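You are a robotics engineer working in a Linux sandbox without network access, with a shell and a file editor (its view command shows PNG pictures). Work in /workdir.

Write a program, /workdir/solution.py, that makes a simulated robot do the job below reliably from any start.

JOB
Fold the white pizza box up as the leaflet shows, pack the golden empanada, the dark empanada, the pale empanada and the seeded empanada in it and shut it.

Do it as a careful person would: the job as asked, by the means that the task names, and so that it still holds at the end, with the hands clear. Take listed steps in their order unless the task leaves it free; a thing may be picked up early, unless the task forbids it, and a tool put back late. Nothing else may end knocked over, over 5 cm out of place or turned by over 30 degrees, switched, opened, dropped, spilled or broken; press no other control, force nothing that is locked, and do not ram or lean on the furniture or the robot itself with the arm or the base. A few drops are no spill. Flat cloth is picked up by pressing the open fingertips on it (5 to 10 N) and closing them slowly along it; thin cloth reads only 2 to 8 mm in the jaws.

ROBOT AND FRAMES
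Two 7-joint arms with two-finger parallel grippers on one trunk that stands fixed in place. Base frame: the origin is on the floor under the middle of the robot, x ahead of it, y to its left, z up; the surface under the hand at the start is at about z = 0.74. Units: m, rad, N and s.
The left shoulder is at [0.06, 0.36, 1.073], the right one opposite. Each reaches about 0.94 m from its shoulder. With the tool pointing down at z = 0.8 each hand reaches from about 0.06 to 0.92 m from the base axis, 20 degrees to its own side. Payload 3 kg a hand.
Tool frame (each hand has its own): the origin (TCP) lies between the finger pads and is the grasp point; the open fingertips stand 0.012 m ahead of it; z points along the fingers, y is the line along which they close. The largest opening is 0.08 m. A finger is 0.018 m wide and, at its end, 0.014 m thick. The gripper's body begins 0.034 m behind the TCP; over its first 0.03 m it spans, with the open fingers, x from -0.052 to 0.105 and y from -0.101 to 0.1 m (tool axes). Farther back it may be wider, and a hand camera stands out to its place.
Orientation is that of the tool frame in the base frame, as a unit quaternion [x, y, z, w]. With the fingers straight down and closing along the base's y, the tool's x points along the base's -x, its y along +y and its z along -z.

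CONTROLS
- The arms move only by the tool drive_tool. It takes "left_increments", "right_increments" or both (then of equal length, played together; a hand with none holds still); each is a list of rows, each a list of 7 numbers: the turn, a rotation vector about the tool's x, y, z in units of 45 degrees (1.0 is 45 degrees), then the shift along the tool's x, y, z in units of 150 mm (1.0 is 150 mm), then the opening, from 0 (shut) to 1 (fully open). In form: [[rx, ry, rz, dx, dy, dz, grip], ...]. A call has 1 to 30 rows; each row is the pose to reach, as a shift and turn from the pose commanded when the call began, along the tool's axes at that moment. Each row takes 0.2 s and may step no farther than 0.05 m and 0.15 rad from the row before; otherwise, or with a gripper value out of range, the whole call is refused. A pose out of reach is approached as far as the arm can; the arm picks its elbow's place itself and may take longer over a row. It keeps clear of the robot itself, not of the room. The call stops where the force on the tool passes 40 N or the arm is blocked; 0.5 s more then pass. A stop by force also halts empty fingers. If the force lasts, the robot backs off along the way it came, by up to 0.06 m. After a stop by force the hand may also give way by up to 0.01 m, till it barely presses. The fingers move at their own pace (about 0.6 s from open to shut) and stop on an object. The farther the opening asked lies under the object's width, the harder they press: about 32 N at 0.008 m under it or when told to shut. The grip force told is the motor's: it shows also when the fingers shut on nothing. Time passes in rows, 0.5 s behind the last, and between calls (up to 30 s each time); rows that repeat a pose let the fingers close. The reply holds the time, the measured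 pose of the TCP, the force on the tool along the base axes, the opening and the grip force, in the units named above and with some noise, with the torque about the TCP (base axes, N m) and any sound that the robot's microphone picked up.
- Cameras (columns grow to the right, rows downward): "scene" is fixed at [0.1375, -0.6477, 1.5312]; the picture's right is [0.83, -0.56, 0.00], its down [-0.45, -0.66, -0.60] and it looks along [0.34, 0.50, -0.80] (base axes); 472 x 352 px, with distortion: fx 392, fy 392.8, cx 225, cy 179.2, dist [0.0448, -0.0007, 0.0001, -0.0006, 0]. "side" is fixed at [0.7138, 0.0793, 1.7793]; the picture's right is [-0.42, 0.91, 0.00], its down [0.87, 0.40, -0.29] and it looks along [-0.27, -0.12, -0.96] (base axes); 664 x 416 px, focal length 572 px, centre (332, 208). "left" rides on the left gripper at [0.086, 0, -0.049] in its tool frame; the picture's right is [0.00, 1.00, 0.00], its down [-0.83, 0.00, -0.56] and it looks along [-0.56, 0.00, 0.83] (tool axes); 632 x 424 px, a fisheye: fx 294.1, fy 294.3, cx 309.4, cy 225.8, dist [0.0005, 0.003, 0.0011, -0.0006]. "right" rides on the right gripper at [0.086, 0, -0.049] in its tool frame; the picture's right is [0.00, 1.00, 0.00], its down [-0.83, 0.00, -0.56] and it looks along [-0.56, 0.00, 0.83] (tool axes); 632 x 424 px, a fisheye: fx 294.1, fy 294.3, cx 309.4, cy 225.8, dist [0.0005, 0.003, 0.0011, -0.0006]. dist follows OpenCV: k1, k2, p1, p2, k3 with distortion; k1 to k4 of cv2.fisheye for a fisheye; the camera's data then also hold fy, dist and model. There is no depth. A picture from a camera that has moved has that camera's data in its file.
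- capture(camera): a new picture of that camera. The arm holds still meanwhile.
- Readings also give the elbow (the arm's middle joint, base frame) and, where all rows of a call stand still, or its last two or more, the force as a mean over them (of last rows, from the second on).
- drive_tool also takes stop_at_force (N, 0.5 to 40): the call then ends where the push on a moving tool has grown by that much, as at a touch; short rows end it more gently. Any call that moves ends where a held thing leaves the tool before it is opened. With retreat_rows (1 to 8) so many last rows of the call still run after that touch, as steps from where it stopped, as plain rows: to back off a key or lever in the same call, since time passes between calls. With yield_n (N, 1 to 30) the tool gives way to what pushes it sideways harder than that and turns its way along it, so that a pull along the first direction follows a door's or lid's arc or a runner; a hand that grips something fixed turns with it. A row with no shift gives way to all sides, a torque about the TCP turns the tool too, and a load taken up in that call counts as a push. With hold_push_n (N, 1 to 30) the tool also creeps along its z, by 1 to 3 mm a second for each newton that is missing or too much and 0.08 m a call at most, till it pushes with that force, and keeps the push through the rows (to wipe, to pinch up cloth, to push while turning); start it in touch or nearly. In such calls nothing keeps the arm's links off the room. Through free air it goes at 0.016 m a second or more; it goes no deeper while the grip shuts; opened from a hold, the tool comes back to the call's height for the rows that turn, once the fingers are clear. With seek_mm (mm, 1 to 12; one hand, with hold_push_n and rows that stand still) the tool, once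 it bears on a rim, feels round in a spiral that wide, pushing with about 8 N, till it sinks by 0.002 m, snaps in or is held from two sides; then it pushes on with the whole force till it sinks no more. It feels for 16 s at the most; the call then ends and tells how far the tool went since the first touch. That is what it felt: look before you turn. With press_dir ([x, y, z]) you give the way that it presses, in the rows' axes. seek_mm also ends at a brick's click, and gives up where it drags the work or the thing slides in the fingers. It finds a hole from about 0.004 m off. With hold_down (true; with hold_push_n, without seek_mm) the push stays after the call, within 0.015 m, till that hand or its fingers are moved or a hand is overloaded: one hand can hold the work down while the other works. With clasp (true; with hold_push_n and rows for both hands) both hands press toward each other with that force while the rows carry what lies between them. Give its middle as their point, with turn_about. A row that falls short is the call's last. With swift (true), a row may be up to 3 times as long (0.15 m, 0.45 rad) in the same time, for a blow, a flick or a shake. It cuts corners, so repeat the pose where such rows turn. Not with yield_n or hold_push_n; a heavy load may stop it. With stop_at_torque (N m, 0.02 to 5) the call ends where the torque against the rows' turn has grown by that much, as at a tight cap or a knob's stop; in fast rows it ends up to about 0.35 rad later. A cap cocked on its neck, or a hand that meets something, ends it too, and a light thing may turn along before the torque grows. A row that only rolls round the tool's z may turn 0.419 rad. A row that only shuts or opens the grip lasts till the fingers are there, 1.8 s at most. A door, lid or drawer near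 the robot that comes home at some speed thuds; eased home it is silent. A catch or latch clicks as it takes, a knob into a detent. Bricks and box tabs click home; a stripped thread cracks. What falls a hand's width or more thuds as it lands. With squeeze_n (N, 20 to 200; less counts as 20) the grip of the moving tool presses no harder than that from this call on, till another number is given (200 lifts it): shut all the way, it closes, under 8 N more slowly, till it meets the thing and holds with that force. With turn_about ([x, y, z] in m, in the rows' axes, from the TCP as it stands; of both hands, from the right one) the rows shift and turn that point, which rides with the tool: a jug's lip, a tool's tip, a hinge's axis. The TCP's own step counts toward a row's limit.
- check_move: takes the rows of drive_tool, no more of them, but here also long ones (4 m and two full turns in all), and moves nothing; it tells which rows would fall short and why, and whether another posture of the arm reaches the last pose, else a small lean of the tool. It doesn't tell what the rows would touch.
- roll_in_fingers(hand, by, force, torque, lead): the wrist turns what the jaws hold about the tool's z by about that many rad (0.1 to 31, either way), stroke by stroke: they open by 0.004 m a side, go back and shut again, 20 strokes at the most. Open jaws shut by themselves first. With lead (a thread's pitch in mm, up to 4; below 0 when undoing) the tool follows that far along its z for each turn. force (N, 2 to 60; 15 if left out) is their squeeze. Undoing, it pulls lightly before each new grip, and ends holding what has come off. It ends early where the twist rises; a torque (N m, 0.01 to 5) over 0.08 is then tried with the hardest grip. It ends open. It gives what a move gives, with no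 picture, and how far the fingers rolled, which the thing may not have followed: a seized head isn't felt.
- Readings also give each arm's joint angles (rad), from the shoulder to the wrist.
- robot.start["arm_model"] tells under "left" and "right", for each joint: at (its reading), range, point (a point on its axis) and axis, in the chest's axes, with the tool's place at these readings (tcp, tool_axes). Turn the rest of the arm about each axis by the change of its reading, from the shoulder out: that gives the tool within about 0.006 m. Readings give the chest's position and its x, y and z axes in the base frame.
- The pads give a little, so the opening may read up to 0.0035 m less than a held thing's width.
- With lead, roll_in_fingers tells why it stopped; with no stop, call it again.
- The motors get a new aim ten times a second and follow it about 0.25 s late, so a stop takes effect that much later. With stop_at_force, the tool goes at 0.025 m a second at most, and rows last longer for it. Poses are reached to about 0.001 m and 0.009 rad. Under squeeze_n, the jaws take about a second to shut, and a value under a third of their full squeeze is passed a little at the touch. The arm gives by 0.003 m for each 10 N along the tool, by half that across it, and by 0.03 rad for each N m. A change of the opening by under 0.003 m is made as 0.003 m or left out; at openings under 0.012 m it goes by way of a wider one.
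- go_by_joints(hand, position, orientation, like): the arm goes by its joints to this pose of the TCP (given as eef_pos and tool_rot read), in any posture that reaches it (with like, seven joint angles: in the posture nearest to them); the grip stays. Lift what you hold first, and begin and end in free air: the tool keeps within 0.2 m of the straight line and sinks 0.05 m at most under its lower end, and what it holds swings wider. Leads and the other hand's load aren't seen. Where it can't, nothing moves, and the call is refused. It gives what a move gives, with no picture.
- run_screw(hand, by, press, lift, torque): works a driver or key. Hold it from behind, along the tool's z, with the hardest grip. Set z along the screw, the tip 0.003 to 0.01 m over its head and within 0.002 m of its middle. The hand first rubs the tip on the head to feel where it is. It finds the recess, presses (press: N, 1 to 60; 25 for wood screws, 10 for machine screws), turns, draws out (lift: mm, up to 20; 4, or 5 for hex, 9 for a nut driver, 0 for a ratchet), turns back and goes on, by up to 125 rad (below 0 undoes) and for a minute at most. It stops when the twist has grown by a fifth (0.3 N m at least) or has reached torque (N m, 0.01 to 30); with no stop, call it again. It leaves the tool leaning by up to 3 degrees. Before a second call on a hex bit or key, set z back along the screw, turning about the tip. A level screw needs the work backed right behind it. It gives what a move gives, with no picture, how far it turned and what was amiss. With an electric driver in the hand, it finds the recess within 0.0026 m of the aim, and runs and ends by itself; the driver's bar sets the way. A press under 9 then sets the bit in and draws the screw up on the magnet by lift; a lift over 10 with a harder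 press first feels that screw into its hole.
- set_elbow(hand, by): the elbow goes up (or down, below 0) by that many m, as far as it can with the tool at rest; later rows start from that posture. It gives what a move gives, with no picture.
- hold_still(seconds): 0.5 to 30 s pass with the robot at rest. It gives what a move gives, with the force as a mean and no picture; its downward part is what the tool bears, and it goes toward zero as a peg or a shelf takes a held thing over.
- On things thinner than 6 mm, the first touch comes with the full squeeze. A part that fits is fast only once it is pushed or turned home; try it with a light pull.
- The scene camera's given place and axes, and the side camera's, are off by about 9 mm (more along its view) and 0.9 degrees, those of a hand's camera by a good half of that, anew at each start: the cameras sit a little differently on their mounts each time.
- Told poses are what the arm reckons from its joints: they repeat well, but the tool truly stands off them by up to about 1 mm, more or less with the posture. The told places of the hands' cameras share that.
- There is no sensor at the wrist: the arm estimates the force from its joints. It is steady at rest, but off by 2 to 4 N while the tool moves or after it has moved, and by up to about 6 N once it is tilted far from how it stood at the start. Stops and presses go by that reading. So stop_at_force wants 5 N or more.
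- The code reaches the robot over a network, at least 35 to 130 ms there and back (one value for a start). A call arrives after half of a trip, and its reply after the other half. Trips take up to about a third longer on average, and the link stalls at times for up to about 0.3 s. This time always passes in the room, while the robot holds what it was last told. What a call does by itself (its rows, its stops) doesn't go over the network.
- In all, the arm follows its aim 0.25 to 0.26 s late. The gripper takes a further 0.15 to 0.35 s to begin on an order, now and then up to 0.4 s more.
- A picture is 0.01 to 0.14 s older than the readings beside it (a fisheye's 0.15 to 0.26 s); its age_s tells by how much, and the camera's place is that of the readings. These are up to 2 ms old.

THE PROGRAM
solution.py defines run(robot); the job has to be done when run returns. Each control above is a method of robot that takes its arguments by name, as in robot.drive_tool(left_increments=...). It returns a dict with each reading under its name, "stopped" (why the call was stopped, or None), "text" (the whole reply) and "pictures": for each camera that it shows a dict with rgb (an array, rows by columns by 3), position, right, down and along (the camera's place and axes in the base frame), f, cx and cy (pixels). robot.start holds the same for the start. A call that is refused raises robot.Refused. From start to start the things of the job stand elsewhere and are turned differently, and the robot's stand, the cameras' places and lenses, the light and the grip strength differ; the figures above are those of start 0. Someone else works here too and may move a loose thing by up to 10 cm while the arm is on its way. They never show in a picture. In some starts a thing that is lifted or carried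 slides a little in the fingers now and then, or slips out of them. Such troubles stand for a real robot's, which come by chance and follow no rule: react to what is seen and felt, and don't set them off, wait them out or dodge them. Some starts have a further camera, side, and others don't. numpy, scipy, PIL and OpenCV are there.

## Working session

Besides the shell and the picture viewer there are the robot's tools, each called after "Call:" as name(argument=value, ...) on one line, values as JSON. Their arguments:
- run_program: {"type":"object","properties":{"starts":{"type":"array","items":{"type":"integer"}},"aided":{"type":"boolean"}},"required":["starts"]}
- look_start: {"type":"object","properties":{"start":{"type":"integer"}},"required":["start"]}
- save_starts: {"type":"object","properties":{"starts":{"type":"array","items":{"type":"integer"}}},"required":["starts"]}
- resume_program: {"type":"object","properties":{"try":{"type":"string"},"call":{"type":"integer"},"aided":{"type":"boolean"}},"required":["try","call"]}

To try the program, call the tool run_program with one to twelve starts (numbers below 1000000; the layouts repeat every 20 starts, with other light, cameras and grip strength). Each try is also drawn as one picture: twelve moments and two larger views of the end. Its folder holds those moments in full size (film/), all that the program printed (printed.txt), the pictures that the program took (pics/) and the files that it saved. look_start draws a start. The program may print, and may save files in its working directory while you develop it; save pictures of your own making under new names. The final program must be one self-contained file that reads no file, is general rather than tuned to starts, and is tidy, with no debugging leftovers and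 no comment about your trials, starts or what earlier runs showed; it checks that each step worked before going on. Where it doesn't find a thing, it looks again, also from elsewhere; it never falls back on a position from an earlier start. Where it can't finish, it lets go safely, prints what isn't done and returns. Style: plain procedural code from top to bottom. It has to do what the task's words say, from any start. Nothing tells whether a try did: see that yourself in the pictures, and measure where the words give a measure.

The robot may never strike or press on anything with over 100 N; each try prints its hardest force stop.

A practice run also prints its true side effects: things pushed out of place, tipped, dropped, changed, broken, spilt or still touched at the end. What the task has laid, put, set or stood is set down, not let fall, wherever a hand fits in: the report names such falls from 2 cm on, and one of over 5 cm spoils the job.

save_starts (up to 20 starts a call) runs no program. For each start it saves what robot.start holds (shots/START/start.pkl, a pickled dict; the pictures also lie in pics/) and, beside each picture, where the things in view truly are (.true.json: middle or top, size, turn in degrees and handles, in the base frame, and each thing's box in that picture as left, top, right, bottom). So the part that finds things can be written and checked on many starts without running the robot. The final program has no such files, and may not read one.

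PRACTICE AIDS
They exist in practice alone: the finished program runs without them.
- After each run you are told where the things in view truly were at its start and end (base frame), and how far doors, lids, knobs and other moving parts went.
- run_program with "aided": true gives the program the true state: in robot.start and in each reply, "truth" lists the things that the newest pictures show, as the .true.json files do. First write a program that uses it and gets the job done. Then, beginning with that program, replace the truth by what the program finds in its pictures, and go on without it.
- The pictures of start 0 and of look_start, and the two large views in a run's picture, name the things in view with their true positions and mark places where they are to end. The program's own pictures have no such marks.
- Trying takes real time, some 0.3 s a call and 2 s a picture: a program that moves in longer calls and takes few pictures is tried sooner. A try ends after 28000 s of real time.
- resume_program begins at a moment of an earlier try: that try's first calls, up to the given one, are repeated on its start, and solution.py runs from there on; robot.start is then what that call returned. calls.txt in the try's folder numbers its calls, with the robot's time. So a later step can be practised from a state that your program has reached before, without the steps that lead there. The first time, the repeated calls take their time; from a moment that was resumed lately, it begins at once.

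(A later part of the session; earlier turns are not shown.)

Call:
run_program(starts=[32,37,43,44,49,50,51,52,53,54,55,56], aided=true)

```text
start 32: the program ran to its end; ended at 1281 s after 705 calls; force stops 0; side effects: none; picture: runs/074_start32/film.png
truly, at the start (base frame, m): white pizza box middle [0.387, -0.203, 0.741], turned -177.0 degrees; golden empanada middle [0.463, 0.184, 0.767], turned -44.0 degrees; white pizza box inside top [0.387, -0.204, 0.743], turned -177.0 degrees; dark empanada middle [0.413, 0.122, 0.767], turned -37.0 degrees; pale empanada middle [0.556, 0.105, 0.767], turned -35.0 degrees; seeded empanada middle [0.503, 0.045, 0.767], turned -42.0 degrees; white pizza box back wall middle [0.394, -0.32, 0.741], turned to -0.0 degrees (shut 90.0, open 0.0); white pizza box left side middle [0.514, -0.196, 0.741], turned to 0.0 degrees (shut 90.0, open 0.0); white pizza box left back ear middle [0.52, -0.312, 0.741], turned to 0.0 degrees (shut 90.0, open 0.0); white pizza box lid middle [0.4, -0.432, 0.741], turned to 0.0 degrees (shut 90.0, open 0.0); white pizza box front wall middle [0.381, -0.086, 0.741], turned to -0.0 degrees (shut 90.0, open 0.0); white pizza box left lid wing middle [0.517, -0.429, 0.741], turned to 0.0 degrees (shut 90.0, open 0.0); white pizza box left front ear middle [0.508, -0.078, 0.741], turned to -0.0 degrees (shut 90.0, open 0.0); white pizza box right side middle [0.26, -0.21, 0.741], turned to 0.0 degrees (shut 90.0, open 0.0); white pizza box right back ear middle [0.267, -0.326, 0.741], turned to 0.0 degrees (shut 90.0, open 0.0); serving board middle [0.481, 0.113, 0.747], turned -130.0 degrees
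truly, at the end (base frame, m): white pizza box middle [0.457, -0.153, 0.741], turned -176.0 degrees; golden empanada middle [0.501, -0.189, 0.756], turned 176.0 degrees; white pizza box inside top [0.457, -0.155, 0.743], turned -176.0 degrees; dark empanada middle [0.414, -0.193, 0.756], turned 2.0 degrees; pale empanada middle [0.5, -0.12, 0.756], turned -179.0 degrees; seeded empanada middle [0.412, -0.125, 0.756], turned -2.0 degrees; white pizza box lid middle [0.458, -0.16, 0.789], turned to 94.3 degrees (shut 90.0, open 0.0); white pizza box wall top middle [0.452, -0.065, 0.793], turned to 80.9 degrees (shut 90.0, open 0.0); white pizza box right lid wing middle [0.361, -0.163, 0.769], turned to 89.9 degrees (shut 90.0, open 0.0); white pizza box right side middle [0.356, -0.159, 0.767], turned to 89.8 degrees (shut 90.0, open 0.0); white pizza box right front ear middle [0.38, -0.069, 0.767], turned to 89.6 degrees (shut 90.0, open 0.0); white pizza box inner wall middle [0.452, -0.069, 0.769], turned to 98.2 degrees (shut 90.0, open 0.0); white pizza box lid flap middle [0.452, -0.073, 0.765], turned to 85.5 degrees (shut 90.0, open 0.0); white pizza box front wall middle [0.452, -0.062, 0.767], turned to 89.5 degrees (shut 90.0, open 0.0); white pizza box back wall middle [0.463, -0.246, 0.767], turned to 87.9 degrees (shut 90.0, open 0.0); white pizza box left lid wing middle [0.554, -0.152, 0.769], turned to 90.5 degrees (shut 90.0, open 0.0)
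truly, parts that move: white pizza box back wall turns from 90 (shut) to 0 (open) degrees: -0 at the start, -0.6 to 90.5 on the way, 87.9 at the end; white pizza box left side turns from 90 (shut) to 0 (open) degrees: 0 at the start, 0 to 146.7 on the way, 89.6 at the end; white pizza box left back ear turns from 90 (shut) to 0 (open) degrees: 0 at the start, -27.9 to 146.5 on the way, 89.5 at the end; white pizza box lid turns from 90 (shut) to 0 (open) degrees: 0 at the start, -1.4 to 94.3 on the way, 94.3 at the end; white pizza box front wall turns from 90 (shut) to 0 (open) degrees: -0 at the start, -0 to 90.7 on the way, 89.5 at the end; white pizza box left lid wing turns from 90 (shut) to 0 (open) degrees: 0 at the start, 0 to 154.6 on the way, 90.5 at the end; white pizza box left front ear turns from 90 (shut) to 0 (open) degrees: -0 at the start, -27.9 to 143.2 on the way, 89.6 at the end; white pizza box right side turns from 90 (shut) to 0 (open) degrees: 0 at the start, 0 to 147.6 on the way, 89.8 at the end

start 37: the program ran to its end; ended at 1186 s after 645 calls; force stops 0; side effects: none; picture: runs/074_start37/film.png
truly, at the start (base frame, m): white pizza box middle [0.524, -0.198, 0.741], turned -164.0 degrees; golden empanada middle [0.46, 0.299, 0.767], turned -23.0 degrees; white pizza box inside top [0.525, -0.2, 0.743], turned -164.0 degrees; dark empanada middle [0.436, 0.223, 0.767], turned -16.0 degrees; pale empanada middle [0.575, 0.257, 0.767], turned -14.0 degrees; seeded empanada middle [0.547, 0.183, 0.767], turned -21.0 degrees; serving board middle [0.503, 0.238, 0.747], turned -109.0 degrees; white pizza box front wall middle [0.491, -0.086, 0.741], turned to -0.0 degrees (shut 90.0, open 0.0); white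 pizza box right side middle [0.402, -0.234, 0.741], turned to 0.0 degrees (shut 90.0, open 0.0); white pizza box wall top middle [0.483, -0.058, 0.741], turned to -0.0 degrees (shut 90.0, open 0.0); white pizza box back wall middle [0.557, -0.311, 0.741], turned to -0.0 degrees (shut 90.0, open 0.0); white pizza box left side middle [0.646, -0.163, 0.741], turned to 0.0 degrees (shut 90.0, open 0.0); white pizza box right front ear middle [0.369, -0.121, 0.741], turned to -0.0 degrees (shut 90.0, open 0.0); white pizza box inner wall middle [0.476, -0.031, 0.741], turned to -0.0 degrees (shut 90.0, open 0.0); white pizza box left front ear middle [0.613, -0.05, 0.741], turned to -0.0 degrees (shut 90.0, open 0.0); white pizza box right back ear middle [0.435, -0.346, 0.741], turned to 0.0 degrees (shut 90.0, open 0.0)
truly, at the end (base frame, m): white pizza box middle [0.505, -0.087, 0.741], turned -176.0 degrees; golden empanada middle [0.553, -0.121, 0.756], turned -179.0 degrees; white pizza box inside top [0.505, -0.089, 0.743], turned -176.0 degrees; dark empanada middle [0.462, -0.128, 0.756], turned 4.0 degrees; pale empanada middle [0.55, -0.054, 0.756], turned -174.0 degrees; seeded empanada middle [0.459, -0.06, 0.756], turned -1.0 degrees; white pizza box lid middle [0.506, -0.094, 0.79], turned to 94.0 degrees (shut 90.0, open 0.0); serving board middle [0.503, 0.238, 0.747], turned -109.0 degrees; white pizza box wall top middle [0.499, 0.001, 0.793], turned to 80.7 degrees (shut 90.0, open 0.0); white pizza box right lid wing middle [0.409, -0.099, 0.77], turned to 91.0 degrees (shut 90.0, open 0.0); white pizza box right side middle [0.404, -0.095, 0.767], turned to 89.6 degrees (shut 90.0, open 0.0); white pizza box right back ear middle [0.439, -0.181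, 0.767], turned to 89.4 degrees (shut 90.0, open 0.0); white pizza box inner wall middle [0.499, -0.003, 0.769], turned to 98.4 degrees (shut 90.0, open 0.0); white pizza box lid flap middle [0.499, -0.007, 0.766], turned to 85.8 degrees (shut 90.0, open 0.0); white pizza box front wall middle [0.498, 0.004, 0.767], turned to 89.5 degrees (shut 90.0, open 0.0); white pizza box back wall middle [0.512, -0.18, 0.767], turned to 87.6 degrees (shut 90.0, open 0.0)
truly, parts that move: white pizza box front wall turns from 90 (shut) to 0 (open) degrees: -0 at the start, -0 to 91 on the way, 89.5 at the end; white pizza box right side turns from 90 (shut) to 0 (open) degrees: 0 at the start, 0 to 146.9 on the way, 89.6 at the end; white pizza box wall top turns from 90 (shut) to 0 (open) degrees: -0 at the start, -0 to 98 on the way, 80.7 at the end; white pizza box back wall turns from 90 (shut) to 0 (open) degrees: -0 at the start, -0.7 to 90.5 on the way, 87.6 at the end; white pizza box left side turns from 90 (shut) to 0 (open) degrees: 0 at the start, 0 to 146.8 on the way, 89.6 at the end; white pizza box right front ear turns from 90 (shut) to 0 (open) degrees: -0 at the start, -28.1 to 143 on the way, 89.6 at the end; white pizza box inner wall turns from 90 (shut) to 0 (open) degrees: -0 at the start, -0 to 108.3 on the way, 98.4 at the end; white pizza box left front ear turns from 90 (shut) to 0 (open) degrees: -0 at the start, -27.9 to 141.3 on the way, 89.6 at the end

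start 43: the program ran to its end; ended at 1284 s after 689 calls; force stops 0; side effects: none; picture: runs/074_start43/film.png
truly, at the start (base frame, m): white pizza box middle [0.532, -0.13, 0.741], turned 156.0 degrees; golden empanada middle [0.697, 0.368, 0.767], turned -41.0 degrees; white pizza box inside top [0.532, -0.132, 0.743], turned 156.0 degrees; dark empanada middle [0.65, 0.303, 0.767], turned -34.0 degrees; pale empanada middle [0.793, 0.294, 0.767], turned -32.0 degrees; seeded empanada middle [0.744, 0.231, 0.767], turned -39.0 degrees; white pizza box left side middle [0.648, -0.183, 0.741], turned to 0.0 degrees (shut 90.0, open 0.0); white pizza box left front ear middle [0.697, -0.076, 0.741], turned to -0.0 degrees (shut 90.0, open 0.0); white pizza box front wall middle [0.581, -0.023, 0.741], turned to -0.0 degrees (shut 90.0, open 0.0); leaflet middle [0.846, -0.231, 0.873], turned -89.0 degrees; white pizza box wall top middle [0.593, 0.003, 0.741], turned to -0.0 degrees (shut 90.0, open 0.0); white pizza box left back ear middle [0.6, -0.289, 0.741], turned to 0.0 degrees (shut 90.0, open 0.0); white pizza box inner wall middle [0.604, 0.029, 0.741], turned to -0.0 degrees (shut 90.0, open 0.0); white pizza box back wall middle [0.484, -0.237, 0.741], turned to -0.0 degrees (shut 90.0, open 0.0); white pizza box right side middle [0.417, -0.078, 0.741], turned to 0.0 degrees (shut 90.0, open 0.0); white pizza box right front ear middle [0.465, 0.029, 0.741], turned to -0.0 degrees (shut 90.0, open 0.0)
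truly, at the end (base frame, m): white pizza box middle [0.503, -0.086, 0.741], turned -175.0 degrees; golden empanada middle [0.55, -0.12, 0.756], turned -180.0 degrees; white pizza box inside top [0.503, -0.088, 0.743], turned -175.0 degrees; dark empanada middle [0.462, -0.127, 0.756], turned -1.0 degrees; pale empanada middle [0.548, -0.051, 0.756], turned -174.0 degrees; seeded empanada middle [0.454, -0.06, 0.756], turned 6.0 degrees; white pizza box lid middle [0.503, -0.093, 0.789], turned to 94.5 degrees (shut 90.0, open 0.0); white pizza box wall top middle [0.495, 0.002, 0.793], turned to 81.0 degrees (shut 90.0, open 0.0); white pizza box right lid wing middle [0.407, -0.099, 0.769], turned to 90.9 degrees (shut 90.0, open 0.0); white pizza box right side middle [0.402, -0.095, 0.767], turned to 89.6 degrees (shut 90.0, open 0.0); white pizza box right front ear middle [0.423, -0.005, 0.767], turned to 89.6 degrees (shut 90.0, open 0.0); white pizza box right back ear middle [0.438, -0.181, 0.767], turned to 89.5 degrees (shut 90.0, open 0.0); white pizza box inner wall middle [0.495, -0.002, 0.768], turned to 98.1 degrees (shut 90.0, open 0.0); white pizza box lid flap middle [0.496, -0.006, 0.765], turned to 85.3 degrees (shut 90.0, open 0.0); white pizza box front wall middle [0.495, 0.005, 0.767], turned to 89.5 degrees (shut 90.0, open 0.0); white pizza box back wall middle [0.511, -0.179, 0.767], turned to 87.7 degrees (shut 90.0, open 0.0)
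truly, parts that move: white pizza box left side turns from 90 (shut) to 0 (open) degrees: 0 at the start, 0 to 147.5 on the way, 89.6 at the end; white pizza box left front ear turns from 90 (shut) to 0 (open) degrees: -0 at the start, -31 to 145.3 on the way, 89.6 at the end; white pizza box front wall turns from 90 (shut) to 0 (open) degrees: -0 at the start, -0 to 90.7 on the way, 89.5 at the end; white pizza box wall top turns from 90 (shut) to 0 (open) degrees: -0 at the start, -0 to 97.7 on the way, 81 at the end; white pizza box left back ear turns from 90 (shut) to 0 (open) degrees: 0 at the start, -31 to 149 on the way, 89.5 at the end; white pizza box inner wall turns from 90 (shut) to 0 (open) degrees: -0 at the start, -0 to 110.2 on the way, 98.1 at the end; white pizza box back wall turns from 90 (shut) to 0 (open) degrees: -0 at the start, -0.7 to 90.5 on the way, 87.7 at the end; white pizza box right side turns from 90 (shut) to 0 (open) degrees: 0 at the start, 0 to 146.8 on the way, 89.6 at the end

start 44: the program ran to its end; ended at 1211 s after 641 calls; force stops 0; side effects: none; picture: runs/074_start44/film.png
truly, at the start (base frame, m): white pizza box middle [0.442, 0.016, 0.741], turned -167.0 degrees; golden empanada middle [0.386, 0.367, 0.767], turned 69.0 degrees; white pizza box inside top [0.442, 0.015, 0.743], turned -167.0 degrees; dark empanada middle [0.463, 0.345, 0.767], turned 76.0 degrees; pale empanada middle [0.423, 0.483, 0.767], turned 78.0 degrees; seeded empanada middle [0.499, 0.458, 0.767], turned 71.0 degrees; white pizza box front wall middle [0.416, 0.131, 0.741], turned to -0.0 degrees (shut 90.0, open 0.0); white pizza box left side middle [0.566, 0.044, 0.741], turned to 0.0 degrees (shut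 90.0, open 0.0); white pizza box left front ear middle [0.54, 0.159, 0.741], turned to -0.0 degrees (shut 90.0, open 0.0); white pizza box wall top middle [0.41, 0.159, 0.741], turned to -0.0 degrees (shut 90.0, open 0.0); white pizza box inner wall middle [0.404, 0.186, 0.741], turned to -0.0 degrees (shut 90.0, open 0.0); white pizza box back wall middle [0.468, -0.098, 0.741], turned to -0.0 degrees (shut 90.0, open 0.0); white pizza box right side middle [0.318, -0.012, 0.741], turned to 0.0 degrees (shut 90.0, open 0.0); white pizza box right front ear middle [0.292, 0.103, 0.741], turned to -0.0 degrees (shut 90.0, open 0.0); white pizza box left back ear middle [0.592, -0.07, 0.741], turned to 0.0 degrees (shut 90.0, open 0.0); serving board middle [0.445, 0.411, 0.747], turned -17.0 degrees
truly, at the end (base frame, m): white pizza box middle [0.503, -0.082, 0.741], turned -176.0 degrees; golden empanada middle [0.552, -0.115, 0.756], turned -176.0 degrees; white pizza box inside top [0.503, -0.083, 0.743], turned -176.0 degrees; dark empanada middle [0.461, -0.122, 0.756], turned 4.0 degrees; pale empanada middle [0.546, -0.048, 0.756], turned -175.0 degrees; seeded empanada middle [0.457, -0.053, 0.756], turned 0.0 degrees; serving board middle [0.445, 0.411, 0.747], turned -17.0 degrees; white pizza box lid middle [0.503, -0.089, 0.789], turned to 94.4 degrees (shut 90.0, open 0.0); white pizza box wall top middle [0.496, 0.007, 0.793], turned to 80.8 degrees (shut 90.0, open 0.0); white pizza box right lid wing middle [0.407, -0.093, 0.769], turned to 91.3 degrees (shut 90.0, open 0.0); white pizza box right side middle [0.401, -0.089, 0.767], turned to 89.6 degrees (shut 90.0, open 0.0); white pizza box right front ear middle [0.424, 0.001, 0.767], turned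 to 89.6 degrees (shut 90.0, open 0.0); white pizza box inner wall middle [0.496, 0.003, 0.769], turned to 98.3 degrees (shut 90.0, open 0.0); white pizza box lid flap middle [0.497, -0.002, 0.765], turned to 85.4 degrees (shut 90.0, open 0.0); white pizza box front wall middle [0.496, 0.01, 0.767], turned to 89.5 degrees (shut 90.0, open 0.0); white pizza box back wall middle [0.51, -0.174, 0.767], turned to 87.7 degrees (shut 90.0, open 0.0)
truly, parts that move: white pizza box front wall turns from 90 (shut) to 0 (open) degrees: -0 at the start, -0 to 91 on the way, 89.5 at the end; white pizza box left side turns from 90 (shut) to 0 (open) degrees: 0 at the start, 0 to 147.5 on the way, 89.6 at the end; white pizza box left front ear turns from 90 (shut) to 0 (open) degrees: -0 at the start, -30.9 to 144.4 on the way, 89.6 at the end; white pizza box wall top turns from 90 (shut) to 0 (open) degrees: -0 at the start, -0.2 to 97.7 on the way, 80.8 at the end; white pizza box inner wall turns from 90 (shut) to 0 (open) degrees: -0 at the start, -0 to 109.1 on the way, 98.3 at the end; white pizza box back wall turns from 90 (shut) to 0 (open) degrees: -0 at the start, -0.5 to 90.5 on the way, 87.7 at the end; white pizza box right side turns from 90 (shut) to 0 (open) degrees: 0 at the start, 0 to 147.4 on the way, 89.6 at the end; white pizza box right front ear turns from 90 (shut) to 0 (open) degrees: -0 at the start, -30.6 to 142 on the way, 89.6 at the end

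start 49: the program ran to its end; ended at 1202 s after 646 calls; force stops 0; side effects: none; picture: runs/074_start49/film.png
truly, at the start (base frame, m): white pizza box middle [0.634, -0.238, 0.742], turned 162.0 degrees; golden empanada middle [0.71, 0.08, 0.767], turned 179.0 degrees; white pizza box inside top [0.634, -0.239, 0.743], turned 162.0 degrees; dark empanada middle [0.704, 0.16, 0.767], turned -174.0 degrees; pale empanada middle [0.589, 0.075, 0.767], turned -172.0 degrees; seeded empanada middle [0.586, 0.155, 0.767], turned -179.0 degrees; serving board middle [0.648, 0.12, 0.747], turned 93.0 degrees; white pizza box right side middle [0.513, -0.199, 0.742], turned to -0.0 degrees (shut 90.0, open 0.0); white pizza box right back ear middle [0.478, -0.311, 0.742], turned to 0.0 degrees (shut 90.0, open 0.0); white pizza box back wall middle [0.599, -0.35, 0.742], turned to -0.0 degrees (shut 90.0, open 0.0); white pizza box right front ear middle [0.549, -0.087, 0.742], turned to -0.0 degrees (shut 90.0, open 0.0); white pizza box front wall middle [0.67, -0.126, 0.742], turned to -0.0 degrees (shut 90.0, open 0.0); white pizza box wall top middle [0.678, -0.099, 0.741], turned to 0.0 degrees (shut 90.0, open 0.0); white pizza box right lid wing middle [0.452, -0.424, 0.742], turned to 0.0 degrees (shut 90.0, open 0.0); white pizza box left side middle [0.755, -0.276, 0.742], turned to -0.0 degrees (shut 90.0, open 0.0); white pizza box lid middle [0.565, -0.456, 0.741], turned to 0.0 degrees (shut 90.0, open 0.0)
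truly, at the end (base frame, m): white pizza box middle [0.503, -0.082, 0.741], turned -176.0 degrees; golden empanada middle [0.55, -0.115, 0.756], turned -177.0 degrees; white pizza box inside top [0.503, -0.083, 0.743], turned -176.0 degrees; dark empanada middle [0.461, -0.122, 0.756], turned 6.0 degrees; pale empanada middle [0.545, -0.046, 0.756], turned -176.0 degrees; seeded empanada middle [0.457, -0.053, 0.756], turned 1.0 degrees; white pizza box lid middle [0.503, -0.089, 0.789], turned to 94.5 degrees (shut 90.0, open 0.0); white pizza box wall top middle [0.496, 0.007, 0.793], turned to 80.5 degrees (shut 90.0, open 0.0); white pizza box right lid wing middle [0.407, -0.093, 0.769], turned to 91.9 degrees (shut 90.0, open 0.0); white pizza box right side middle [0.401, -0.089, 0.767], turned to 90.0 degrees (shut 90.0, open 0.0); white pizza box right front ear middle [0.424, 0.001, 0.767], turned to 89.6 degrees (shut 90.0, open 0.0); white pizza box inner wall middle [0.496, 0.003, 0.769], turned to 98.6 degrees (shut 90.0, open 0.0); white pizza box lid flap middle [0.496, -0.002, 0.765], turned to 85.3 degrees (shut 90.0, open 0.0); white pizza box front wall middle [0.495, 0.01, 0.767], turned to 89.5 degrees (shut 90.0, open 0.0); white pizza box back wall middle [0.51, -0.174, 0.767], turned to 87.7 degrees (shut 90.0, open 0.0); white pizza box left lid wing middle [0.6, -0.078, 0.769], turned to 90.1 degrees (shut 90.0, open 0.0)
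truly, parts that move: white pizza box right side turns from 90 (shut) to 0 (open) degrees: -0 at the start, -0 to 149 on the way, 90 at the end; white pizza box right back ear turns from 90 (shut) to 0 (open) degrees: 0 at the start, -37.5 to 148.3 on the way, 89.5 at the end; white pizza box back wall turns from 90 (shut) to 0 (open) degrees: -0 at the start, -0.4 to 90.5 on the way, 87.7 at the end; white pizza box right front ear turns from 90 (shut) to 0 (open) degrees: -0 at the start, -37.6 to 143.6 on the way, 89.6 at the end; white pizza box front wall turns from 90 (shut) to 0 (open) degrees: -0 at the start, -0 to 90.6 on the way, 89.5 at the end; white pizza box wall top turns from 90 (shut) to 0 (open) degrees: 0 at the start, 0 to 98.4 on the way, 80.5 at the end; white pizza box right lid wing turns from 90 (shut) to 0 (open) degrees: 0 at the start, 0 to 155.1 on the way, 91.9 at the end; white pizza box left side turns from 90 (shut) to 0 (open) degrees: -0 at the start, -0 to 149.8 on the way, 89.7 at the end

start 50: the program ran to its end; ended at 1219 s after 638 calls; force stops 0; side effects: none; picture: runs/074_start50/film.png
truly, at the start (base frame, m): white pizza box middle [0.563, -0.309, 0.741], turned 153.0 degrees; golden empanada middle [0.558, 0.167, 0.767], turned 12.0 degrees; white pizza box inside top [0.562, -0.31, 0.743], turned 153.0 degrees; dark empanada middle [0.582, 0.09, 0.767], turned 19.0 degrees; pale empanada middle [0.676, 0.199, 0.767], turned 21.0 degrees; seeded empanada middle [0.696, 0.121, 0.767], turned 14.0 degrees; serving board middle [0.628, 0.141, 0.747], turned -74.0 degrees; white pizza box right side middle [0.45, -0.25, 0.741], turned to 0.0 degrees (shut 90.0, open 0.0); white pizza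 box back wall middle [0.508, -0.413, 0.741], turned to -0.0 degrees (shut 90.0, open 0.0); white pizza box front wall middle [0.617, -0.205, 0.741], turned to -0.0 degrees (shut 90.0, open 0.0); white pizza box right back ear middle [0.396, -0.354, 0.741], turned to 0.0 degrees (shut 90.0, open 0.0); white pizza box right front ear middle [0.504, -0.146, 0.741], turned to -0.0 degrees (shut 90.0, open 0.0); white pizza box wall top middle [0.63, -0.179, 0.741], turned to -0.0 degrees (shut 90.0, open 0.0); white pizza box left side middle [0.675, -0.367, 0.741], turned to 0.0 degrees (shut 90.0, open 0.0); white pizza box inner wall middle [0.643, -0.154, 0.741], turned to -0.0 degrees (shut 90.0, open 0.0); white pizza box left back ear middle [0.621, -0.471, 0.741], turned to 0.0 degrees (shut 90.0, open 0.0)
truly, at the end (base frame, m): white pizza box middle [0.503, -0.092, 0.741], turned -176.0 degrees; golden empanada middle [0.555, -0.125, 0.756], turned -176.0 degrees; white pizza box inside top [0.504, -0.093, 0.743], turned -176.0 degrees; dark empanada middle [0.46, -0.131, 0.756], turned 6.0 degrees; pale empanada middle [0.548, -0.058, 0.756], turned -176.0 degrees; seeded empanada middle [0.456, -0.064, 0.756], turned 3.0 degrees; white pizza box lid middle [0.504, -0.099, 0.789], turned to 94.5 degrees (shut 90.0, open 0.0); white pizza box wall top middle [0.497, -0.004, 0.793], turned to 80.5 degrees (shut 90.0, open 0.0); white pizza box right lid wing middle [0.407, -0.104, 0.769], turned to 91.1 degrees (shut 90.0, open 0.0); white pizza box right side middle [0.402, -0.099, 0.767], turned to 90.0 degrees (shut 90.0, open 0.0); white pizza box right back ear middle [0.437, -0.186, 0.767], turned to 89.5 degrees (shut 90.0, open 0.0); white pizza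 box inner wall middle [0.497, -0.007, 0.769], turned to 98.6 degrees (shut 90.0, open 0.0); white pizza box lid flap middle [0.497, -0.012, 0.765], turned to 85.3 degrees (shut 90.0, open 0.0); white pizza box front wall middle [0.496, 0.0, 0.767], turned to 89.5 degrees (shut 90.0, open 0.0); white pizza box back wall middle [0.511, -0.184, 0.767], turned to 87.7 degrees (shut 90.0, open 0.0); white pizza box left lid wing middle [0.601, -0.089, 0.769], turned to 89.9 degrees (shut 90.0, open 0.0)
truly, parts that move: white pizza box right side turns from 90 (shut) to 0 (open) degrees: 0 at the start, 0 to 147 on the way, 90 at the end; white pizza box back wall turns from 90 (shut) to 0 (open) degrees: -0 at the start, -0.5 to 90.5 on the way, 87.7 at the end; white pizza box front wall turns from 90 (shut) to 0 (open) degrees: -0 at the start, -0 to 90.9 on the way, 89.5 at the end; white pizza box right back ear turns from 90 (shut) to 0 (open) degrees: 0 at the start, -28.5 to 147.3 on the way, 89.5 at the end; white pizza box right front ear turns from 90 (shut) to 0 (open) degrees: -0 at the start, -28.6 to 142.7 on the way, 89.6 at the end; white pizza box wall top turns from 90 (shut) to 0 (open) degrees: -0 at the start, -0 to 98 on the way, 80.5 at the end; white pizza box left side turns from 90 (shut) to 0 (open) degrees: 0 at the start, 0 to 147.7 on the way, 89.6 at the end; white pizza box inner wall turns from 90 (shut) to 0 (open) degrees: -0 at the start, -0 to 109.6 on the way, 98.6 at the end

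start 51: the program ran to its end; ended at 1157 s after 627 calls; force stops 0; side effects: none; picture: runs/074_start51/film.png
truly, at the start (base frame, m): white pizza box middle [0.493, -0.208, 0.741], turned 148.0 degrees; golden empanada middle [0.558, 0.062, 0.767], turned 128.0 degrees; white pizza box inside top [0.492, -0.209, 0.743], turned 148.0 degrees; dark empanada middle [0.616, 0.117, 0.767], turned 135.0 degrees; pale empanada middle [0.477, 0.153, 0.767], turned 137.0 degrees; seeded empanada middle [0.537, 0.205, 0.767], turned 130.0 degrees; serving board middle [0.55, 0.135, 0.747], turned 42.0 degrees; white pizza box left side middle [0.601, -0.275, 0.741], turned to 0.0 degrees (shut 90.0, open 0.0); white pizza box left front ear middle [0.663, -0.175, 0.741], turned to -0.0 degrees (shut 90.0, open 0.0); white pizza box left back ear middle [0.539, -0.374, 0.741], turned to 0.0 degrees (shut 90.0, open 0.0); leaflet middle [0.871, -0.171, 0.873], turned -95.0 degrees; white pizza box right front ear middle [0.447, -0.041, 0.741], turned to -0.0 degrees (shut 90.0, open 0.0); white pizza box inner wall middle [0.585, -0.059, 0.741], turned to -0.0 degrees (shut 90.0, open 0.0); white pizza box front wall middle [0.555, -0.108, 0.741], turned to -0.0 degrees (shut 90.0, open 0.0); white pizza box back wall middle [0.431, -0.307, 0.741], turned to -0.0 degrees (shut 90.0, open 0.0); white pizza box wall top middle [0.57, -0.084, 0.741], turned to -0.0 degrees (shut 90.0, open 0.0)
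truly, at the end (base frame, m): white pizza box middle [0.504, -0.133, 0.741], turned -178.0 degrees; golden empanada middle [0.551, -0.169, 0.756], turned 178.0 degrees; white pizza box inside top [0.504, -0.134, 0.743], turned -178.0 degrees; dark empanada middle [0.463, -0.171, 0.756], turned 1.0 degrees; pale empanada middle [0.549, -0.101, 0.756], turned -177.0 degrees; seeded empanada middle [0.461, -0.102, 0.756], turned 0.0 degrees; white pizza box lid middle [0.505, -0.14, 0.79], turned to 94.3 degrees (shut 90.0, open 0.0); white pizza box wall top middle [0.502, -0.044, 0.793], turned to 80.3 degrees (shut 90.0, open 0.0); white pizza box right lid wing middle [0.408, -0.14, 0.769], turned to 90.5 degrees (shut 90.0, open 0.0); white pizza box right side middle [0.403, -0.136, 0.767], turned to 89.9 degrees (shut 90.0, open 0.0); white pizza box right front ear middle [0.429, -0.047, 0.767], turned to 89.6 degrees (shut 90.0, open 0.0); white pizza box right back ear middle [0.434, -0.224, 0.767], turned to 89.5 degrees (shut 90.0, open 0.0); white pizza box inner wall middle [0.502, -0.048, 0.769], turned to 98.8 degrees (shut 90.0, open 0.0); white pizza box lid flap middle [0.502, -0.053, 0.765], turned to 85.5 degrees (shut 90.0, open 0.0); white pizza box front wall middle [0.502, -0.041, 0.767], turned to 89.5 degrees (shut 90.0, open 0.0); white pizza box back wall middle [0.507, -0.225, 0.767], turned to 87.6 degrees (shut 90.0, open 0.0)
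truly, parts that move: white pizza box left side turns from 90 (shut) to 0 (open) degrees: 0 at the start, 0 to 147.8 on the way, 89.6 at the end; white pizza box left front ear turns from 90 (shut) to 0 (open) degrees: -0 at the start, -32.3 to 142.2 on the way, 89.6 at the end; white pizza box left back ear turns from 90 (shut) to 0 (open) degrees: 0 at the start, -32.2 to 147.5 on the way, 89.4 at the end; white pizza box right front ear turns from 90 (shut) to 0 (open) degrees: -0 at the start, -33.3 to 143.2 on the way, 89.6 at the end; white pizza box inner wall turns from 90 (shut) to 0 (open) degrees: -0 at the start, -0 to 110.4 on the way, 98.8 at the end; white pizza box front wall turns from 90 (shut) to 0 (open) degrees: -0 at the start, -1.5 to 90.6 on the way, 89.5 at the end; white pizza box back wall turns from 90 (shut) to 0 (open) degrees: -0 at the start, -0.5 to 90.5 on the way, 87.6 at the end; white pizza box wall top turns from 90 (shut) to 0 (open) degrees: -0 at the start, -0 to 98 on the way, 80.3 at the end

start 52: the program ran to its end; ended at 1270 s after 696 calls; force stops 0; side effects: none; picture: runs/074_start52/film.png
truly, at the start (base frame, m): white pizza box middle [0.387, -0.203, 0.741], turned -177.0 degrees; golden empanada middle [0.463, 0.184, 0.767], turned -44.0 degrees; white pizza box inside top [0.387, -0.205, 0.743], turned -177.0 degrees; dark empanada middle [0.413, 0.122, 0.767], turned -37.0 degrees; pale empanada middle [0.556, 0.105, 0.767], turned -35.0 degrees; seeded empanada middle [0.503, 0.045, 0.767], turned -42.0 degrees; leaflet middle [0.759, -0.309, 0.873], turned -102.0 degrees; white pizza box left side middle [0.514, -0.196, 0.741], turned to 0.0 degrees (shut 90.0, open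 0.0); white pizza box left back ear middle [0.52, -0.313, 0.741], turned to 0.0 degrees (shut 90.0, open 0.0); white pizza box left front ear middle [0.508, -0.079, 0.741], turned to -0.0 degrees (shut 90.0, open 0.0); white pizza box left lid wing middle [0.517, -0.429, 0.741], turned to 0.0 degrees (shut 90.0, open 0.0); white pizza box back wall middle [0.394, -0.32, 0.741], turned to -0.0 degrees (shut 90.0, open 0.0); white pizza box front wall middle [0.381, -0.086, 0.741], turned to -0.0 degrees (shut 90.0, open 0.0); serving board middle [0.481, 0.112, 0.747], turned -130.0 degrees; white pizza box wall top middle [0.379, -0.057, 0.741], turned to -0.0 degrees (shut 90.0, open 0.0); white pizza box lid middle [0.4, -0.432, 0.741], turned to 0.0 degrees (shut 90.0, open 0.0)
truly, at the end (base frame, m): white pizza box middle [0.462, -0.154, 0.741], turned -179.0 degrees; golden empanada middle [0.509, -0.191, 0.756], turned -176.0 degrees; white pizza box inside top [0.462, -0.156, 0.743], turned -179.0 degrees; dark empanada middle [0.417, -0.192, 0.756], turned 0.0 degrees; pale empanada middle [0.507, -0.122, 0.756], turned -179.0 degrees; seeded empanada middle [0.418, -0.124, 0.756], turned -4.0 degrees; white pizza box lid middle [0.463, -0.161, 0.79], turned to 93.9 degrees (shut 90.0, open 0.0); white pizza box wall top middle [0.461, -0.066, 0.793], turned to 80.2 degrees (shut 90.0, open 0.0); white pizza box right lid wing middle [0.366, -0.16, 0.77], turned to 90.8 degrees (shut 90.0, open 0.0); white pizza box right side middle [0.361, -0.156, 0.767], turned to 89.6 degrees (shut 90.0, open 0.0); white pizza box right front ear middle [0.388, -0.067, 0.767], turned to 89.6 degrees (shut 90.0, open 0.0); white pizza box right back ear middle [0.391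, -0.244, 0.767], turned to 89.4 degrees (shut 90.0, open 0.0); white pizza box inner wall middle [0.461, -0.069, 0.769], turned to 98.9 degrees (shut 90.0, open 0.0); white pizza box lid flap middle [0.461, -0.074, 0.767], turned to 85.9 degrees (shut 90.0, open 0.0); white pizza box front wall middle [0.461, -0.062, 0.767], turned to 89.5 degrees (shut 90.0, open 0.0); white pizza box back wall middle [0.464, -0.247, 0.767], turned to 87.6 degrees (shut 90.0, open 0.0)
truly, parts that move: white pizza box left side turns from 90 (shut) to 0 (open) degrees: 0 at the start, 0 to 147.7 on the way, 89.6 at the end; white pizza box left back ear turns from 90 (shut) to 0 (open) degrees: 0 at the start, -31.7 to 147.3 on the way, 89.4 at the end; white pizza box left front ear turns from 90 (shut) to 0 (open) degrees: -0 at the start, -31.7 to 143.5 on the way, 89.6 at the end; white pizza box left lid wing turns from 90 (shut) to 0 (open) degrees: 0 at the start, 0 to 155.1 on the way, 90.2 at the end; white pizza box back wall turns from 90 (shut) to 0 (open) degrees: -0 at the start, -0.6 to 90.5 on the way, 87.6 at the end; white pizza box front wall turns from 90 (shut) to 0 (open) degrees: -0 at the start, -0 to 90.6 on the way, 89.5 at the end; white pizza box wall top turns from 90 (shut) to 0 (open) degrees: -0 at the start, -0.2 to 97.9 on the way, 80.2 at the end; white pizza box lid turns from 90 (shut) to 0 (open) degrees: 0 at the start, -1.6 to 93.9 on the way, 93.9 at the end

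start 53: the program ran to its end; ended at 1201 s after 647 calls; force stops 1, the hardest at 40 N; side effects: none; picture: runs/074_start53/film.png
truly, at the start (base frame, m): white pizza box middle [0.435, -0.142, 0.741], turned 167.0 degrees; golden empanada middle [0.428, 0.179, 0.767], turned 88.0 degrees; white pizza box inside top [0.434, -0.144, 0.743], turned 167.0 degrees; dark empanada middle [0.508, 0.183, 0.767], turned 95.0 degrees; pale empanada middle [0.425, 0.3, 0.767], turned 97.0 degrees; seeded empanada middle [0.505, 0.301, 0.767], turned 90.0 degrees; serving board middle [0.47, 0.24, 0.747], turned 2.0 degrees; white pizza box front wall middle [0.462, -0.028, 0.741], turned to -0.0 degrees (shut 90.0, open 0.0); white pizza box left front ear middle [0.585, -0.057, 0.741], turned to -0.0 degrees (shut 90.0, open 0.0); white pizza box left side middle [0.559, -0.171, 0.741], turned to 0.0 degrees (shut 90.0, open 0.0); white pizza box wall top middle [0.468, 0.0, 0.741], turned to -0.0 degrees (shut 90.0, open 0.0); white pizza box inner wall middle [0.475, 0.027, 0.741], turned to -0.0 degrees (shut 90.0, open 0.0); white pizza box right front ear middle [0.338, 0.001, 0.741], turned to -0.0 degrees (shut 90.0, open 0.0); white pizza box back wall middle [0.408, -0.257, 0.741], turned to -0.0 degrees (shut 90.0, open 0.0); white pizza box left back ear middle [0.532, -0.285, 0.741], turned to 0.0 degrees (shut 90.0, open 0.0); white pizza box right side middle [0.311, -0.113, 0.741], turned to 0.0 degrees (shut 90.0, open 0.0)
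truly, at the end (base frame, m): white pizza box middle [0.502, -0.084, 0.741], turned -176.0 degrees; golden empanada middle [0.548, -0.118, 0.756], turned 177.0 degrees; white pizza box inside top [0.502, -0.085, 0.743], turned -176.0 degrees; dark empanada middle [0.46, -0.123, 0.756], turned 4.0 degrees; pale empanada middle [0.545, -0.049, 0.756], turned -175.0 degrees; seeded empanada middle [0.456, -0.055, 0.756], turned 3.0 degrees; serving board middle [0.47, 0.24, 0.747], turned 2.0 degrees; white pizza box lid middle [0.503, -0.091, 0.789], turned to 94.5 degrees (shut 90.0, open 0.0); white pizza box wall top middle [0.495, 0.005, 0.793], turned to 80.3 degrees (shut 90.0, open 0.0); white pizza box right lid wing middle [0.406, -0.096, 0.769], turned to 90.2 degrees (shut 90.0, open 0.0); white pizza box right side middle [0.401, -0.091, 0.767], turned to 89.8 degrees (shut 90.0, open 0.0); white pizza box right front ear middle [0.423, -0.001, 0.767], turned to 89.6 degrees (shut 90.0, open 0.0); white pizza box inner wall middle [0.496, 0.001, 0.769], turned to 98.8 degrees (shut 90.0, open 0.0); white pizza box lid flap middle [0.496, -0.004, 0.765], turned to 85.3 degrees (shut 90.0, open 0.0); white pizza box front wall middle [0.495, 0.008, 0.767], turned to 89.5 degrees (shut 90.0, open 0.0); white pizza box back wall middle [0.509, -0.176, 0.767], turned to 87.7 degrees (shut 90.0, open 0.0)
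truly, parts that move: white pizza box front wall turns from 90 (shut) to 0 (open) degrees: -0 at the start, -0.1 to 90.6 on the way, 89.5 at the end; white pizza box left front ear turns from 90 (shut) to 0 (open) degrees: -0 at the start, -45 to 145.4 on the way, 89.6 at the end; white pizza box left side turns from 90 (shut) to 0 (open) degrees: 0 at the start, 0 to 150.9 on the way, 89.9 at the end; white pizza box wall top turns from 90 (shut) to 0 (open) degrees: -0 at the start, -0.1 to 98 on the way, 80.3 at the end; white pizza box inner wall turns from 90 (shut) to 0 (open) degrees: -0 at the start, -0 to 109.3 on the way, 98.8 at the end; white pizza box right front ear turns from 90 (shut) to 0 (open) degrees: -0 at the start, -37.9 to 142.9 on the way, 89.6 at the end; white pizza box back wall turns from 90 (shut) to 0 (open) degrees: -0 at the start, -0.7 to 90.5 on the way, 87.7 at the end; white pizza box left back ear turns from 90 (shut) to 0 (open) degrees: 0 at the start, -44.9 to 149.5 on the way, 89.5 at the end

start 54: the program ran to its end; ended at 1179 s after 649 calls; force stops 0; side effects: none; picture: runs/074_start54/film.png
truly, at the start (base frame, m): white pizza box middle [0.554, -0.168, 0.741], turned 161.0 degrees; golden empanada middle [0.417, 0.132, 0.767], turned 70.0 degrees; white pizza box inside top [0.553, -0.17, 0.743], turned 161.0 degrees; dark empanada middle [0.495, 0.111, 0.767], turned 77.0 degrees; pale empanada middle [0.451, 0.248, 0.767], turned 79.0 degrees; seeded empanada middle [0.528, 0.225, 0.767], turned 72.0 degrees; white pizza box back wall middle [0.516, -0.279, 0.741], turned to -0.0 degrees (shut 90.0, open 0.0); white pizza box right back ear middle [0.396, -0.238, 0.741],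 turned to 0.0 degrees (shut 90.0, open 0.0); white pizza box right side middle [0.433, -0.128, 0.741], turned to 0.0 degrees (shut 90.0, open 0.0); white pizza box left back ear middle [0.637, -0.319, 0.741], turned to 0.0 degrees (shut 90.0, open 0.0); white pizza box left side middle [0.674, -0.209, 0.741], turned to 0.0 degrees (shut 90.0, open 0.0); white pizza box lid middle [0.481, -0.385, 0.741], turned to 0.0 degrees (shut 90.0, open 0.0); white pizza box front wall middle [0.591, -0.057, 0.741], turned to -0.0 degrees (shut 90.0, open 0.0); serving board middle [0.475, 0.177, 0.747], turned -16.0 degrees; white pizza box right lid wing middle [0.369, -0.351, 0.741], turned to 0.0 degrees (shut 90.0, open 0.0); white pizza box wall top middle [0.6, -0.03, 0.741], turned to -0.0 degrees (shut 90.0, open 0.0)
truly, at the end (base frame, m): white pizza box middle [0.491, -0.09, 0.741], turned -176.0 degrees; golden empanada middle [0.54, -0.124, 0.756], turned -177.0 degrees; white pizza box inside top [0.491, -0.092, 0.743], turned -176.0 degrees; dark empanada middle [0.448, -0.131, 0.756], turned 5.0 degrees; pale empanada middle [0.535, -0.057, 0.756], turned -176.0 degrees; seeded empanada middle [0.444, -0.063, 0.756], turned 5.0 degrees; white pizza box lid middle [0.491, -0.097, 0.789], turned to 94.3 degrees (shut 90.0, open 0.0); white pizza box wall top middle [0.484, -0.002, 0.793], turned to 80.3 degrees (shut 90.0, open 0.0); white pizza box right lid wing middle [0.395, -0.102, 0.769], turned to 90.5 degrees (shut 90.0, open 0.0); white pizza box right side middle [0.39, -0.098, 0.767], turned to 89.9 degrees (shut 90.0, open 0.0); serving board middle [0.475, 0.177, 0.747], turned -16.0 degrees; white pizza box right back ear middle [0.425, -0.184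, 0.767], turned to 89.5 degrees (shut 90.0, open 0.0); white pizza box right front ear middle [0.412, -0.007, 0.767], turned to 89.6 degrees (shut 90.0, open 0.0); white pizza box inner wall middle [0.484, -0.006, 0.769], turned to 98.8 degrees (shut 90.0, open 0.0); white pizza box lid flap middle [0.485, -0.01, 0.765], turned to 85.5 degrees (shut 90.0, open 0.0); white pizza box back wall middle [0.498, -0.182, 0.767], turned to 87.9 degrees (shut 90.0, open 0.0)
truly, parts that move: white pizza box back wall turns from 90 (shut) to 0 (open) degrees: -0 at the start, -0.3 to 90.5 on the way, 87.9 at the end; white pizza box right back ear turns from 90 (shut) to 0 (open) degrees: 0 at the start, -27.9 to 147.3 on the way, 89.5 at the end; white pizza box right side turns from 90 (shut) to 0 (open) degrees: 0 at the start, 0 to 146.6 on the way, 89.9 at the end; white pizza box left back ear turns from 90 (shut) to 0 (open) degrees: 0 at the start, -30.1 to 146.2 on the way, 89.5 at the end; white pizza box left side turns from 90 (shut) to 0 (open) degrees: 0 at the start, 0 to 147.3 on the way, 89.6 at the end; white pizza box lid turns from 90 (shut) to 0 (open) degrees: 0 at the start, -1.6 to 94.3 on the way, 94.3 at the end; white pizza box front wall turns from 90 (shut) to 0 (open) degrees: -0 at the start, -0 to 90.6 on the way, 89.5 at the end; white pizza box right lid wing turns from 90 (shut) to 0 (open) degrees: 0 at the start, 0 to 153.4 on the way, 90.5 at the end

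start 55: the program ran to its end; ended at 1268 s after 680 calls; force stops 0; side effects: none; picture: runs/074_start55/film.png
truly, at the start (base frame, m): white pizza box middle [0.495, -0.256, 0.741], turned 166.0 degrees; golden empanada middle [0.452, 0.111, 0.767], turned 99.0 degrees; white pizza box inside top [0.494, -0.258, 0.743], turned 166.0 degrees; dark empanada middle [0.53, 0.13, 0.767], turned 106.0 degrees; pale empanada middle [0.426, 0.23, 0.767], turned 108.0 degrees; seeded empanada middle [0.505, 0.246, 0.767], turned 101.0 degrees; serving board middle [0.481, 0.179, 0.747], turned 13.0 degrees; leaflet middle [0.814, -0.262, 0.873], turned -75.0 degrees; white pizza box left side middle [0.618, -0.286, 0.741], turned to 0.0 degrees (shut 90.0, open 0.0); white pizza box left front ear middle [0.646, -0.172, 0.741], turned to -0.0 degrees (shut 90.0, open 0.0); white pizza box front wall middle [0.523, -0.142, 0.741], turned to -0.0 degrees (shut 90.0, open 0.0); white pizza box left back ear middle [0.59, -0.399, 0.741], turned to 0.0 degrees (shut 90.0, open 0.0); white pizza box wall top middle [0.529, -0.114, 0.741], turned to -0.0 degrees (shut 90.0, open 0.0); white pizza box back wall middle [0.467, -0.37, 0.741], turned to -0.0 degrees (shut 90.0, open 0.0); white pizza box inner wall middle [0.536, -0.086, 0.741], turned to -0.0 degrees (shut 90.0, open 0.0); white pizza box right side middle [0.371, -0.226, 0.741], turned to 0.0 degrees (shut 90.0, open 0.0)
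truly, at the end (base frame, m): white pizza box middle [0.504, -0.083, 0.741], turned -176.0 degrees; golden empanada middle [0.55, -0.117, 0.756], turned -180.0 degrees; white pizza box inside top [0.504, -0.084, 0.743], turned -176.0 degrees; dark empanada middle [0.464, -0.122, 0.756], turned 3.0 degrees; pale empanada middle [0.545, -0.047, 0.756], turned -176.0 degrees; seeded empanada middle [0.46, -0.054, 0.756], turned 2.0 degrees; white pizza box lid middle [0.505, -0.09, 0.789], turned to 94.5 degrees (shut 90.0, open 0.0); white pizza box wall top middle [0.498, 0.006, 0.793], turned to 80.6 degrees (shut 90.0, open 0.0); white pizza box right lid wing middle [0.408, -0.094, 0.769], turned to 90.8 degrees (shut 90.0, open 0.0); white pizza box right side middle [0.403, -0.09, 0.767], turned to 89.9 degrees (shut 90.0, open 0.0); serving board middle [0.481, 0.179, 0.747], turned 13.0 degrees; white pizza box inner wall middle [0.498, 0.002, 0.769], turned to 98.5 degrees (shut 90.0, open 0.0); white pizza box lid flap middle [0.498, -0.003, 0.765], turned to 85.3 degrees (shut 90.0, open 0.0); white pizza box front wall middle [0.497, 0.009, 0.767], turned to 89.5 degrees (shut 90.0, open 0.0); white pizza box back wall middle [0.511, -0.175, 0.767], turned to 87.7 degrees (shut 90.0, open 0.0); white pizza box left lid wing middle [0.601, -0.08, 0.769], turned to 90.1 degrees (shut 90.0, open 0.0)
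truly, parts that move: white pizza box left side turns from 90 (shut) to 0 (open) degrees: 0 at the start, 0 to 147.3 on the way, 89.6 at the end; white pizza box left front ear turns from 90 (shut) to 0 (open) degrees: -0 at the start, -30.1 to 143.5 on the way, 89.6 at the end; white pizza box front wall turns from 90 (shut) to 0 (open) degrees: -0 at the start, -0 to 90.7 on the way, 89.5 at the end; white pizza box left back ear turns from 90 (shut) to 0 (open) degrees: 0 at the start, -30.1 to 149.1 on the way, 89.5 at the end; white pizza box wall top turns from 90 (shut) to 0 (open) degrees: -0 at the start, -0.1 to 98 on the way, 80.6 at the end; white pizza box back wall turns from 90 (shut) to 0 (open) degrees: -0 at the start, -0.5 to 90.5 on the way, 87.7 at the end; white pizza box inner wall turns from 90 (shut) to 0 (open) degrees: -0 at the start, -0 to 108.9 on the way, 98.5 at the end; white pizza box right side turns from 90 (shut) to 0 (open) degrees: 0 at the start, 0 to 146.8 on the way, 89.9 at the end

start 56: the program ran to its end; ended at 1171 s after 643 calls; force stops 0; side effects: none; picture: runs/074_start56/film.png
truly, at the start (base frame, m): white pizza box middle [0.476, -0.249, 0.741], turned 154.0 degrees; golden empanada middle [0.727, 0.209, 0.767], turned -131.0 degrees; white pizza box inside top [0.475, -0.251, 0.743], turned 154.0 degrees; dark empanada middle [0.662, 0.256, 0.767], turned -124.0 degrees; pale empanada middle [0.653, 0.113, 0.767], turned -122.0 degrees; seeded empanada middle [0.59, 0.162, 0.767], turned -129.0 degrees; white pizza box left front ear middle [0.642, -0.2, 0.741], turned to -0.0 degrees (shut 90.0, open 0.0); white pizza box left side middle [0.59, -0.306, 0.741], turned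 to 0.0 degrees (shut 90.0, open 0.0); white pizza box front wall middle [0.528, -0.144, 0.741], turned to -0.0 degrees (shut 90.0, open 0.0); white pizza box wall top middle [0.541, -0.118, 0.741], turned to -0.0 degrees (shut 90.0, open 0.0); white pizza box inner wall middle [0.553, -0.093, 0.741], turned to -0.0 degrees (shut 90.0, open 0.0); leaflet middle [0.878, -0.288, 0.873], turned -78.0 degrees; white pizza box left back ear middle [0.538, -0.41, 0.741], turned to 0.0 degrees (shut 90.0, open 0.0); serving board middle [0.656, 0.187, 0.747], turned 143.0 degrees; white pizza box right front ear middle [0.414, -0.088, 0.741], turned to -0.0 degrees (shut 90.0, open 0.0); white pizza box back wall middle [0.424, -0.354, 0.741], turned to -0.0 degrees (shut 90.0, open 0.0)
truly, at the end (base frame, m): white pizza box middle [0.504, -0.084, 0.741], turned -176.0 degrees; golden empanada middle [0.551, -0.12, 0.756], turned -177.0 degrees; white pizza box inside top [0.504, -0.086, 0.743], turned -176.0 degrees; dark empanada middle [0.461, -0.124, 0.756], turned 3.0 degrees; pale empanada middle [0.548, -0.051, 0.756], turned -177.0 degrees; seeded empanada middle [0.457, -0.056, 0.756], turned 3.0 degrees; white pizza box lid middle [0.504, -0.091, 0.789], turned to 94.5 degrees (shut 90.0, open 0.0); white pizza box wall top middle [0.498, 0.004, 0.793], turned to 81.6 degrees (shut 90.0, open 0.0); white pizza box right lid wing middle [0.407, -0.094, 0.769], turned to 90.9 degrees (shut 90.0, open 0.0); white pizza box right side middle [0.402, -0.09, 0.767], turned to 89.7 degrees (shut 90.0, open 0.0); white pizza box right front ear middle [0.426, 0.0, 0.767], turned to 89.6 degrees (shut 90.0, open 0.0); white pizza box inner wall middle [0.498, 0.001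, 0.768], turned to 97.5 degrees (shut 90.0, open 0.0); white pizza box lid flap middle [0.499, -0.004, 0.765], turned to 85.3 degrees (shut 90.0, open 0.0); white pizza box front wall middle [0.498, 0.008, 0.767], turned to 89.5 degrees (shut 90.0, open 0.0); white pizza box back wall middle [0.509, -0.176, 0.767], turned to 87.7 degrees (shut 90.0, open 0.0); white pizza box left lid wing middle [0.601, -0.082, 0.769], turned to 89.9 degrees (shut 90.0, open 0.0)
truly, parts that move: white pizza box left front ear turns from 90 (shut) to 0 (open) degrees: -0 at the start, -28.2 to 144.2 on the way, 89.6 at the end; white pizza box left side turns from 90 (shut) to 0 (open) degrees: 0 at the start, 0 to 146.9 on the way, 89.6 at the end; white pizza box front wall turns from 90 (shut) to 0 (open) degrees: -0 at the start, -0 to 90.6 on the way, 89.5 at the end; white pizza box wall top turns from 90 (shut) to 0 (open) degrees: -0 at the start, -0.2 to 98 on the way, 81.6 at the end; white pizza box inner wall turns from 90 (shut) to 0 (open) degrees: -0 at the start, -0 to 108.6 on the way, 97.5 at the end; white pizza box left back ear turns from 90 (shut) to 0 (open) degrees: 0 at the start, -28.2 to 147.3 on the way, 89.6 at the end; white pizza box right front ear turns from 90 (shut) to 0 (open) degrees: -0 at the start, -27.9 to 144.1 on the way, 89.6 at the end; white pizza box back wall turns from 90 (shut) to 0 (open) degrees: -0 at the start, -0.4 to 90.5 on the way, 87.7 at the end
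```

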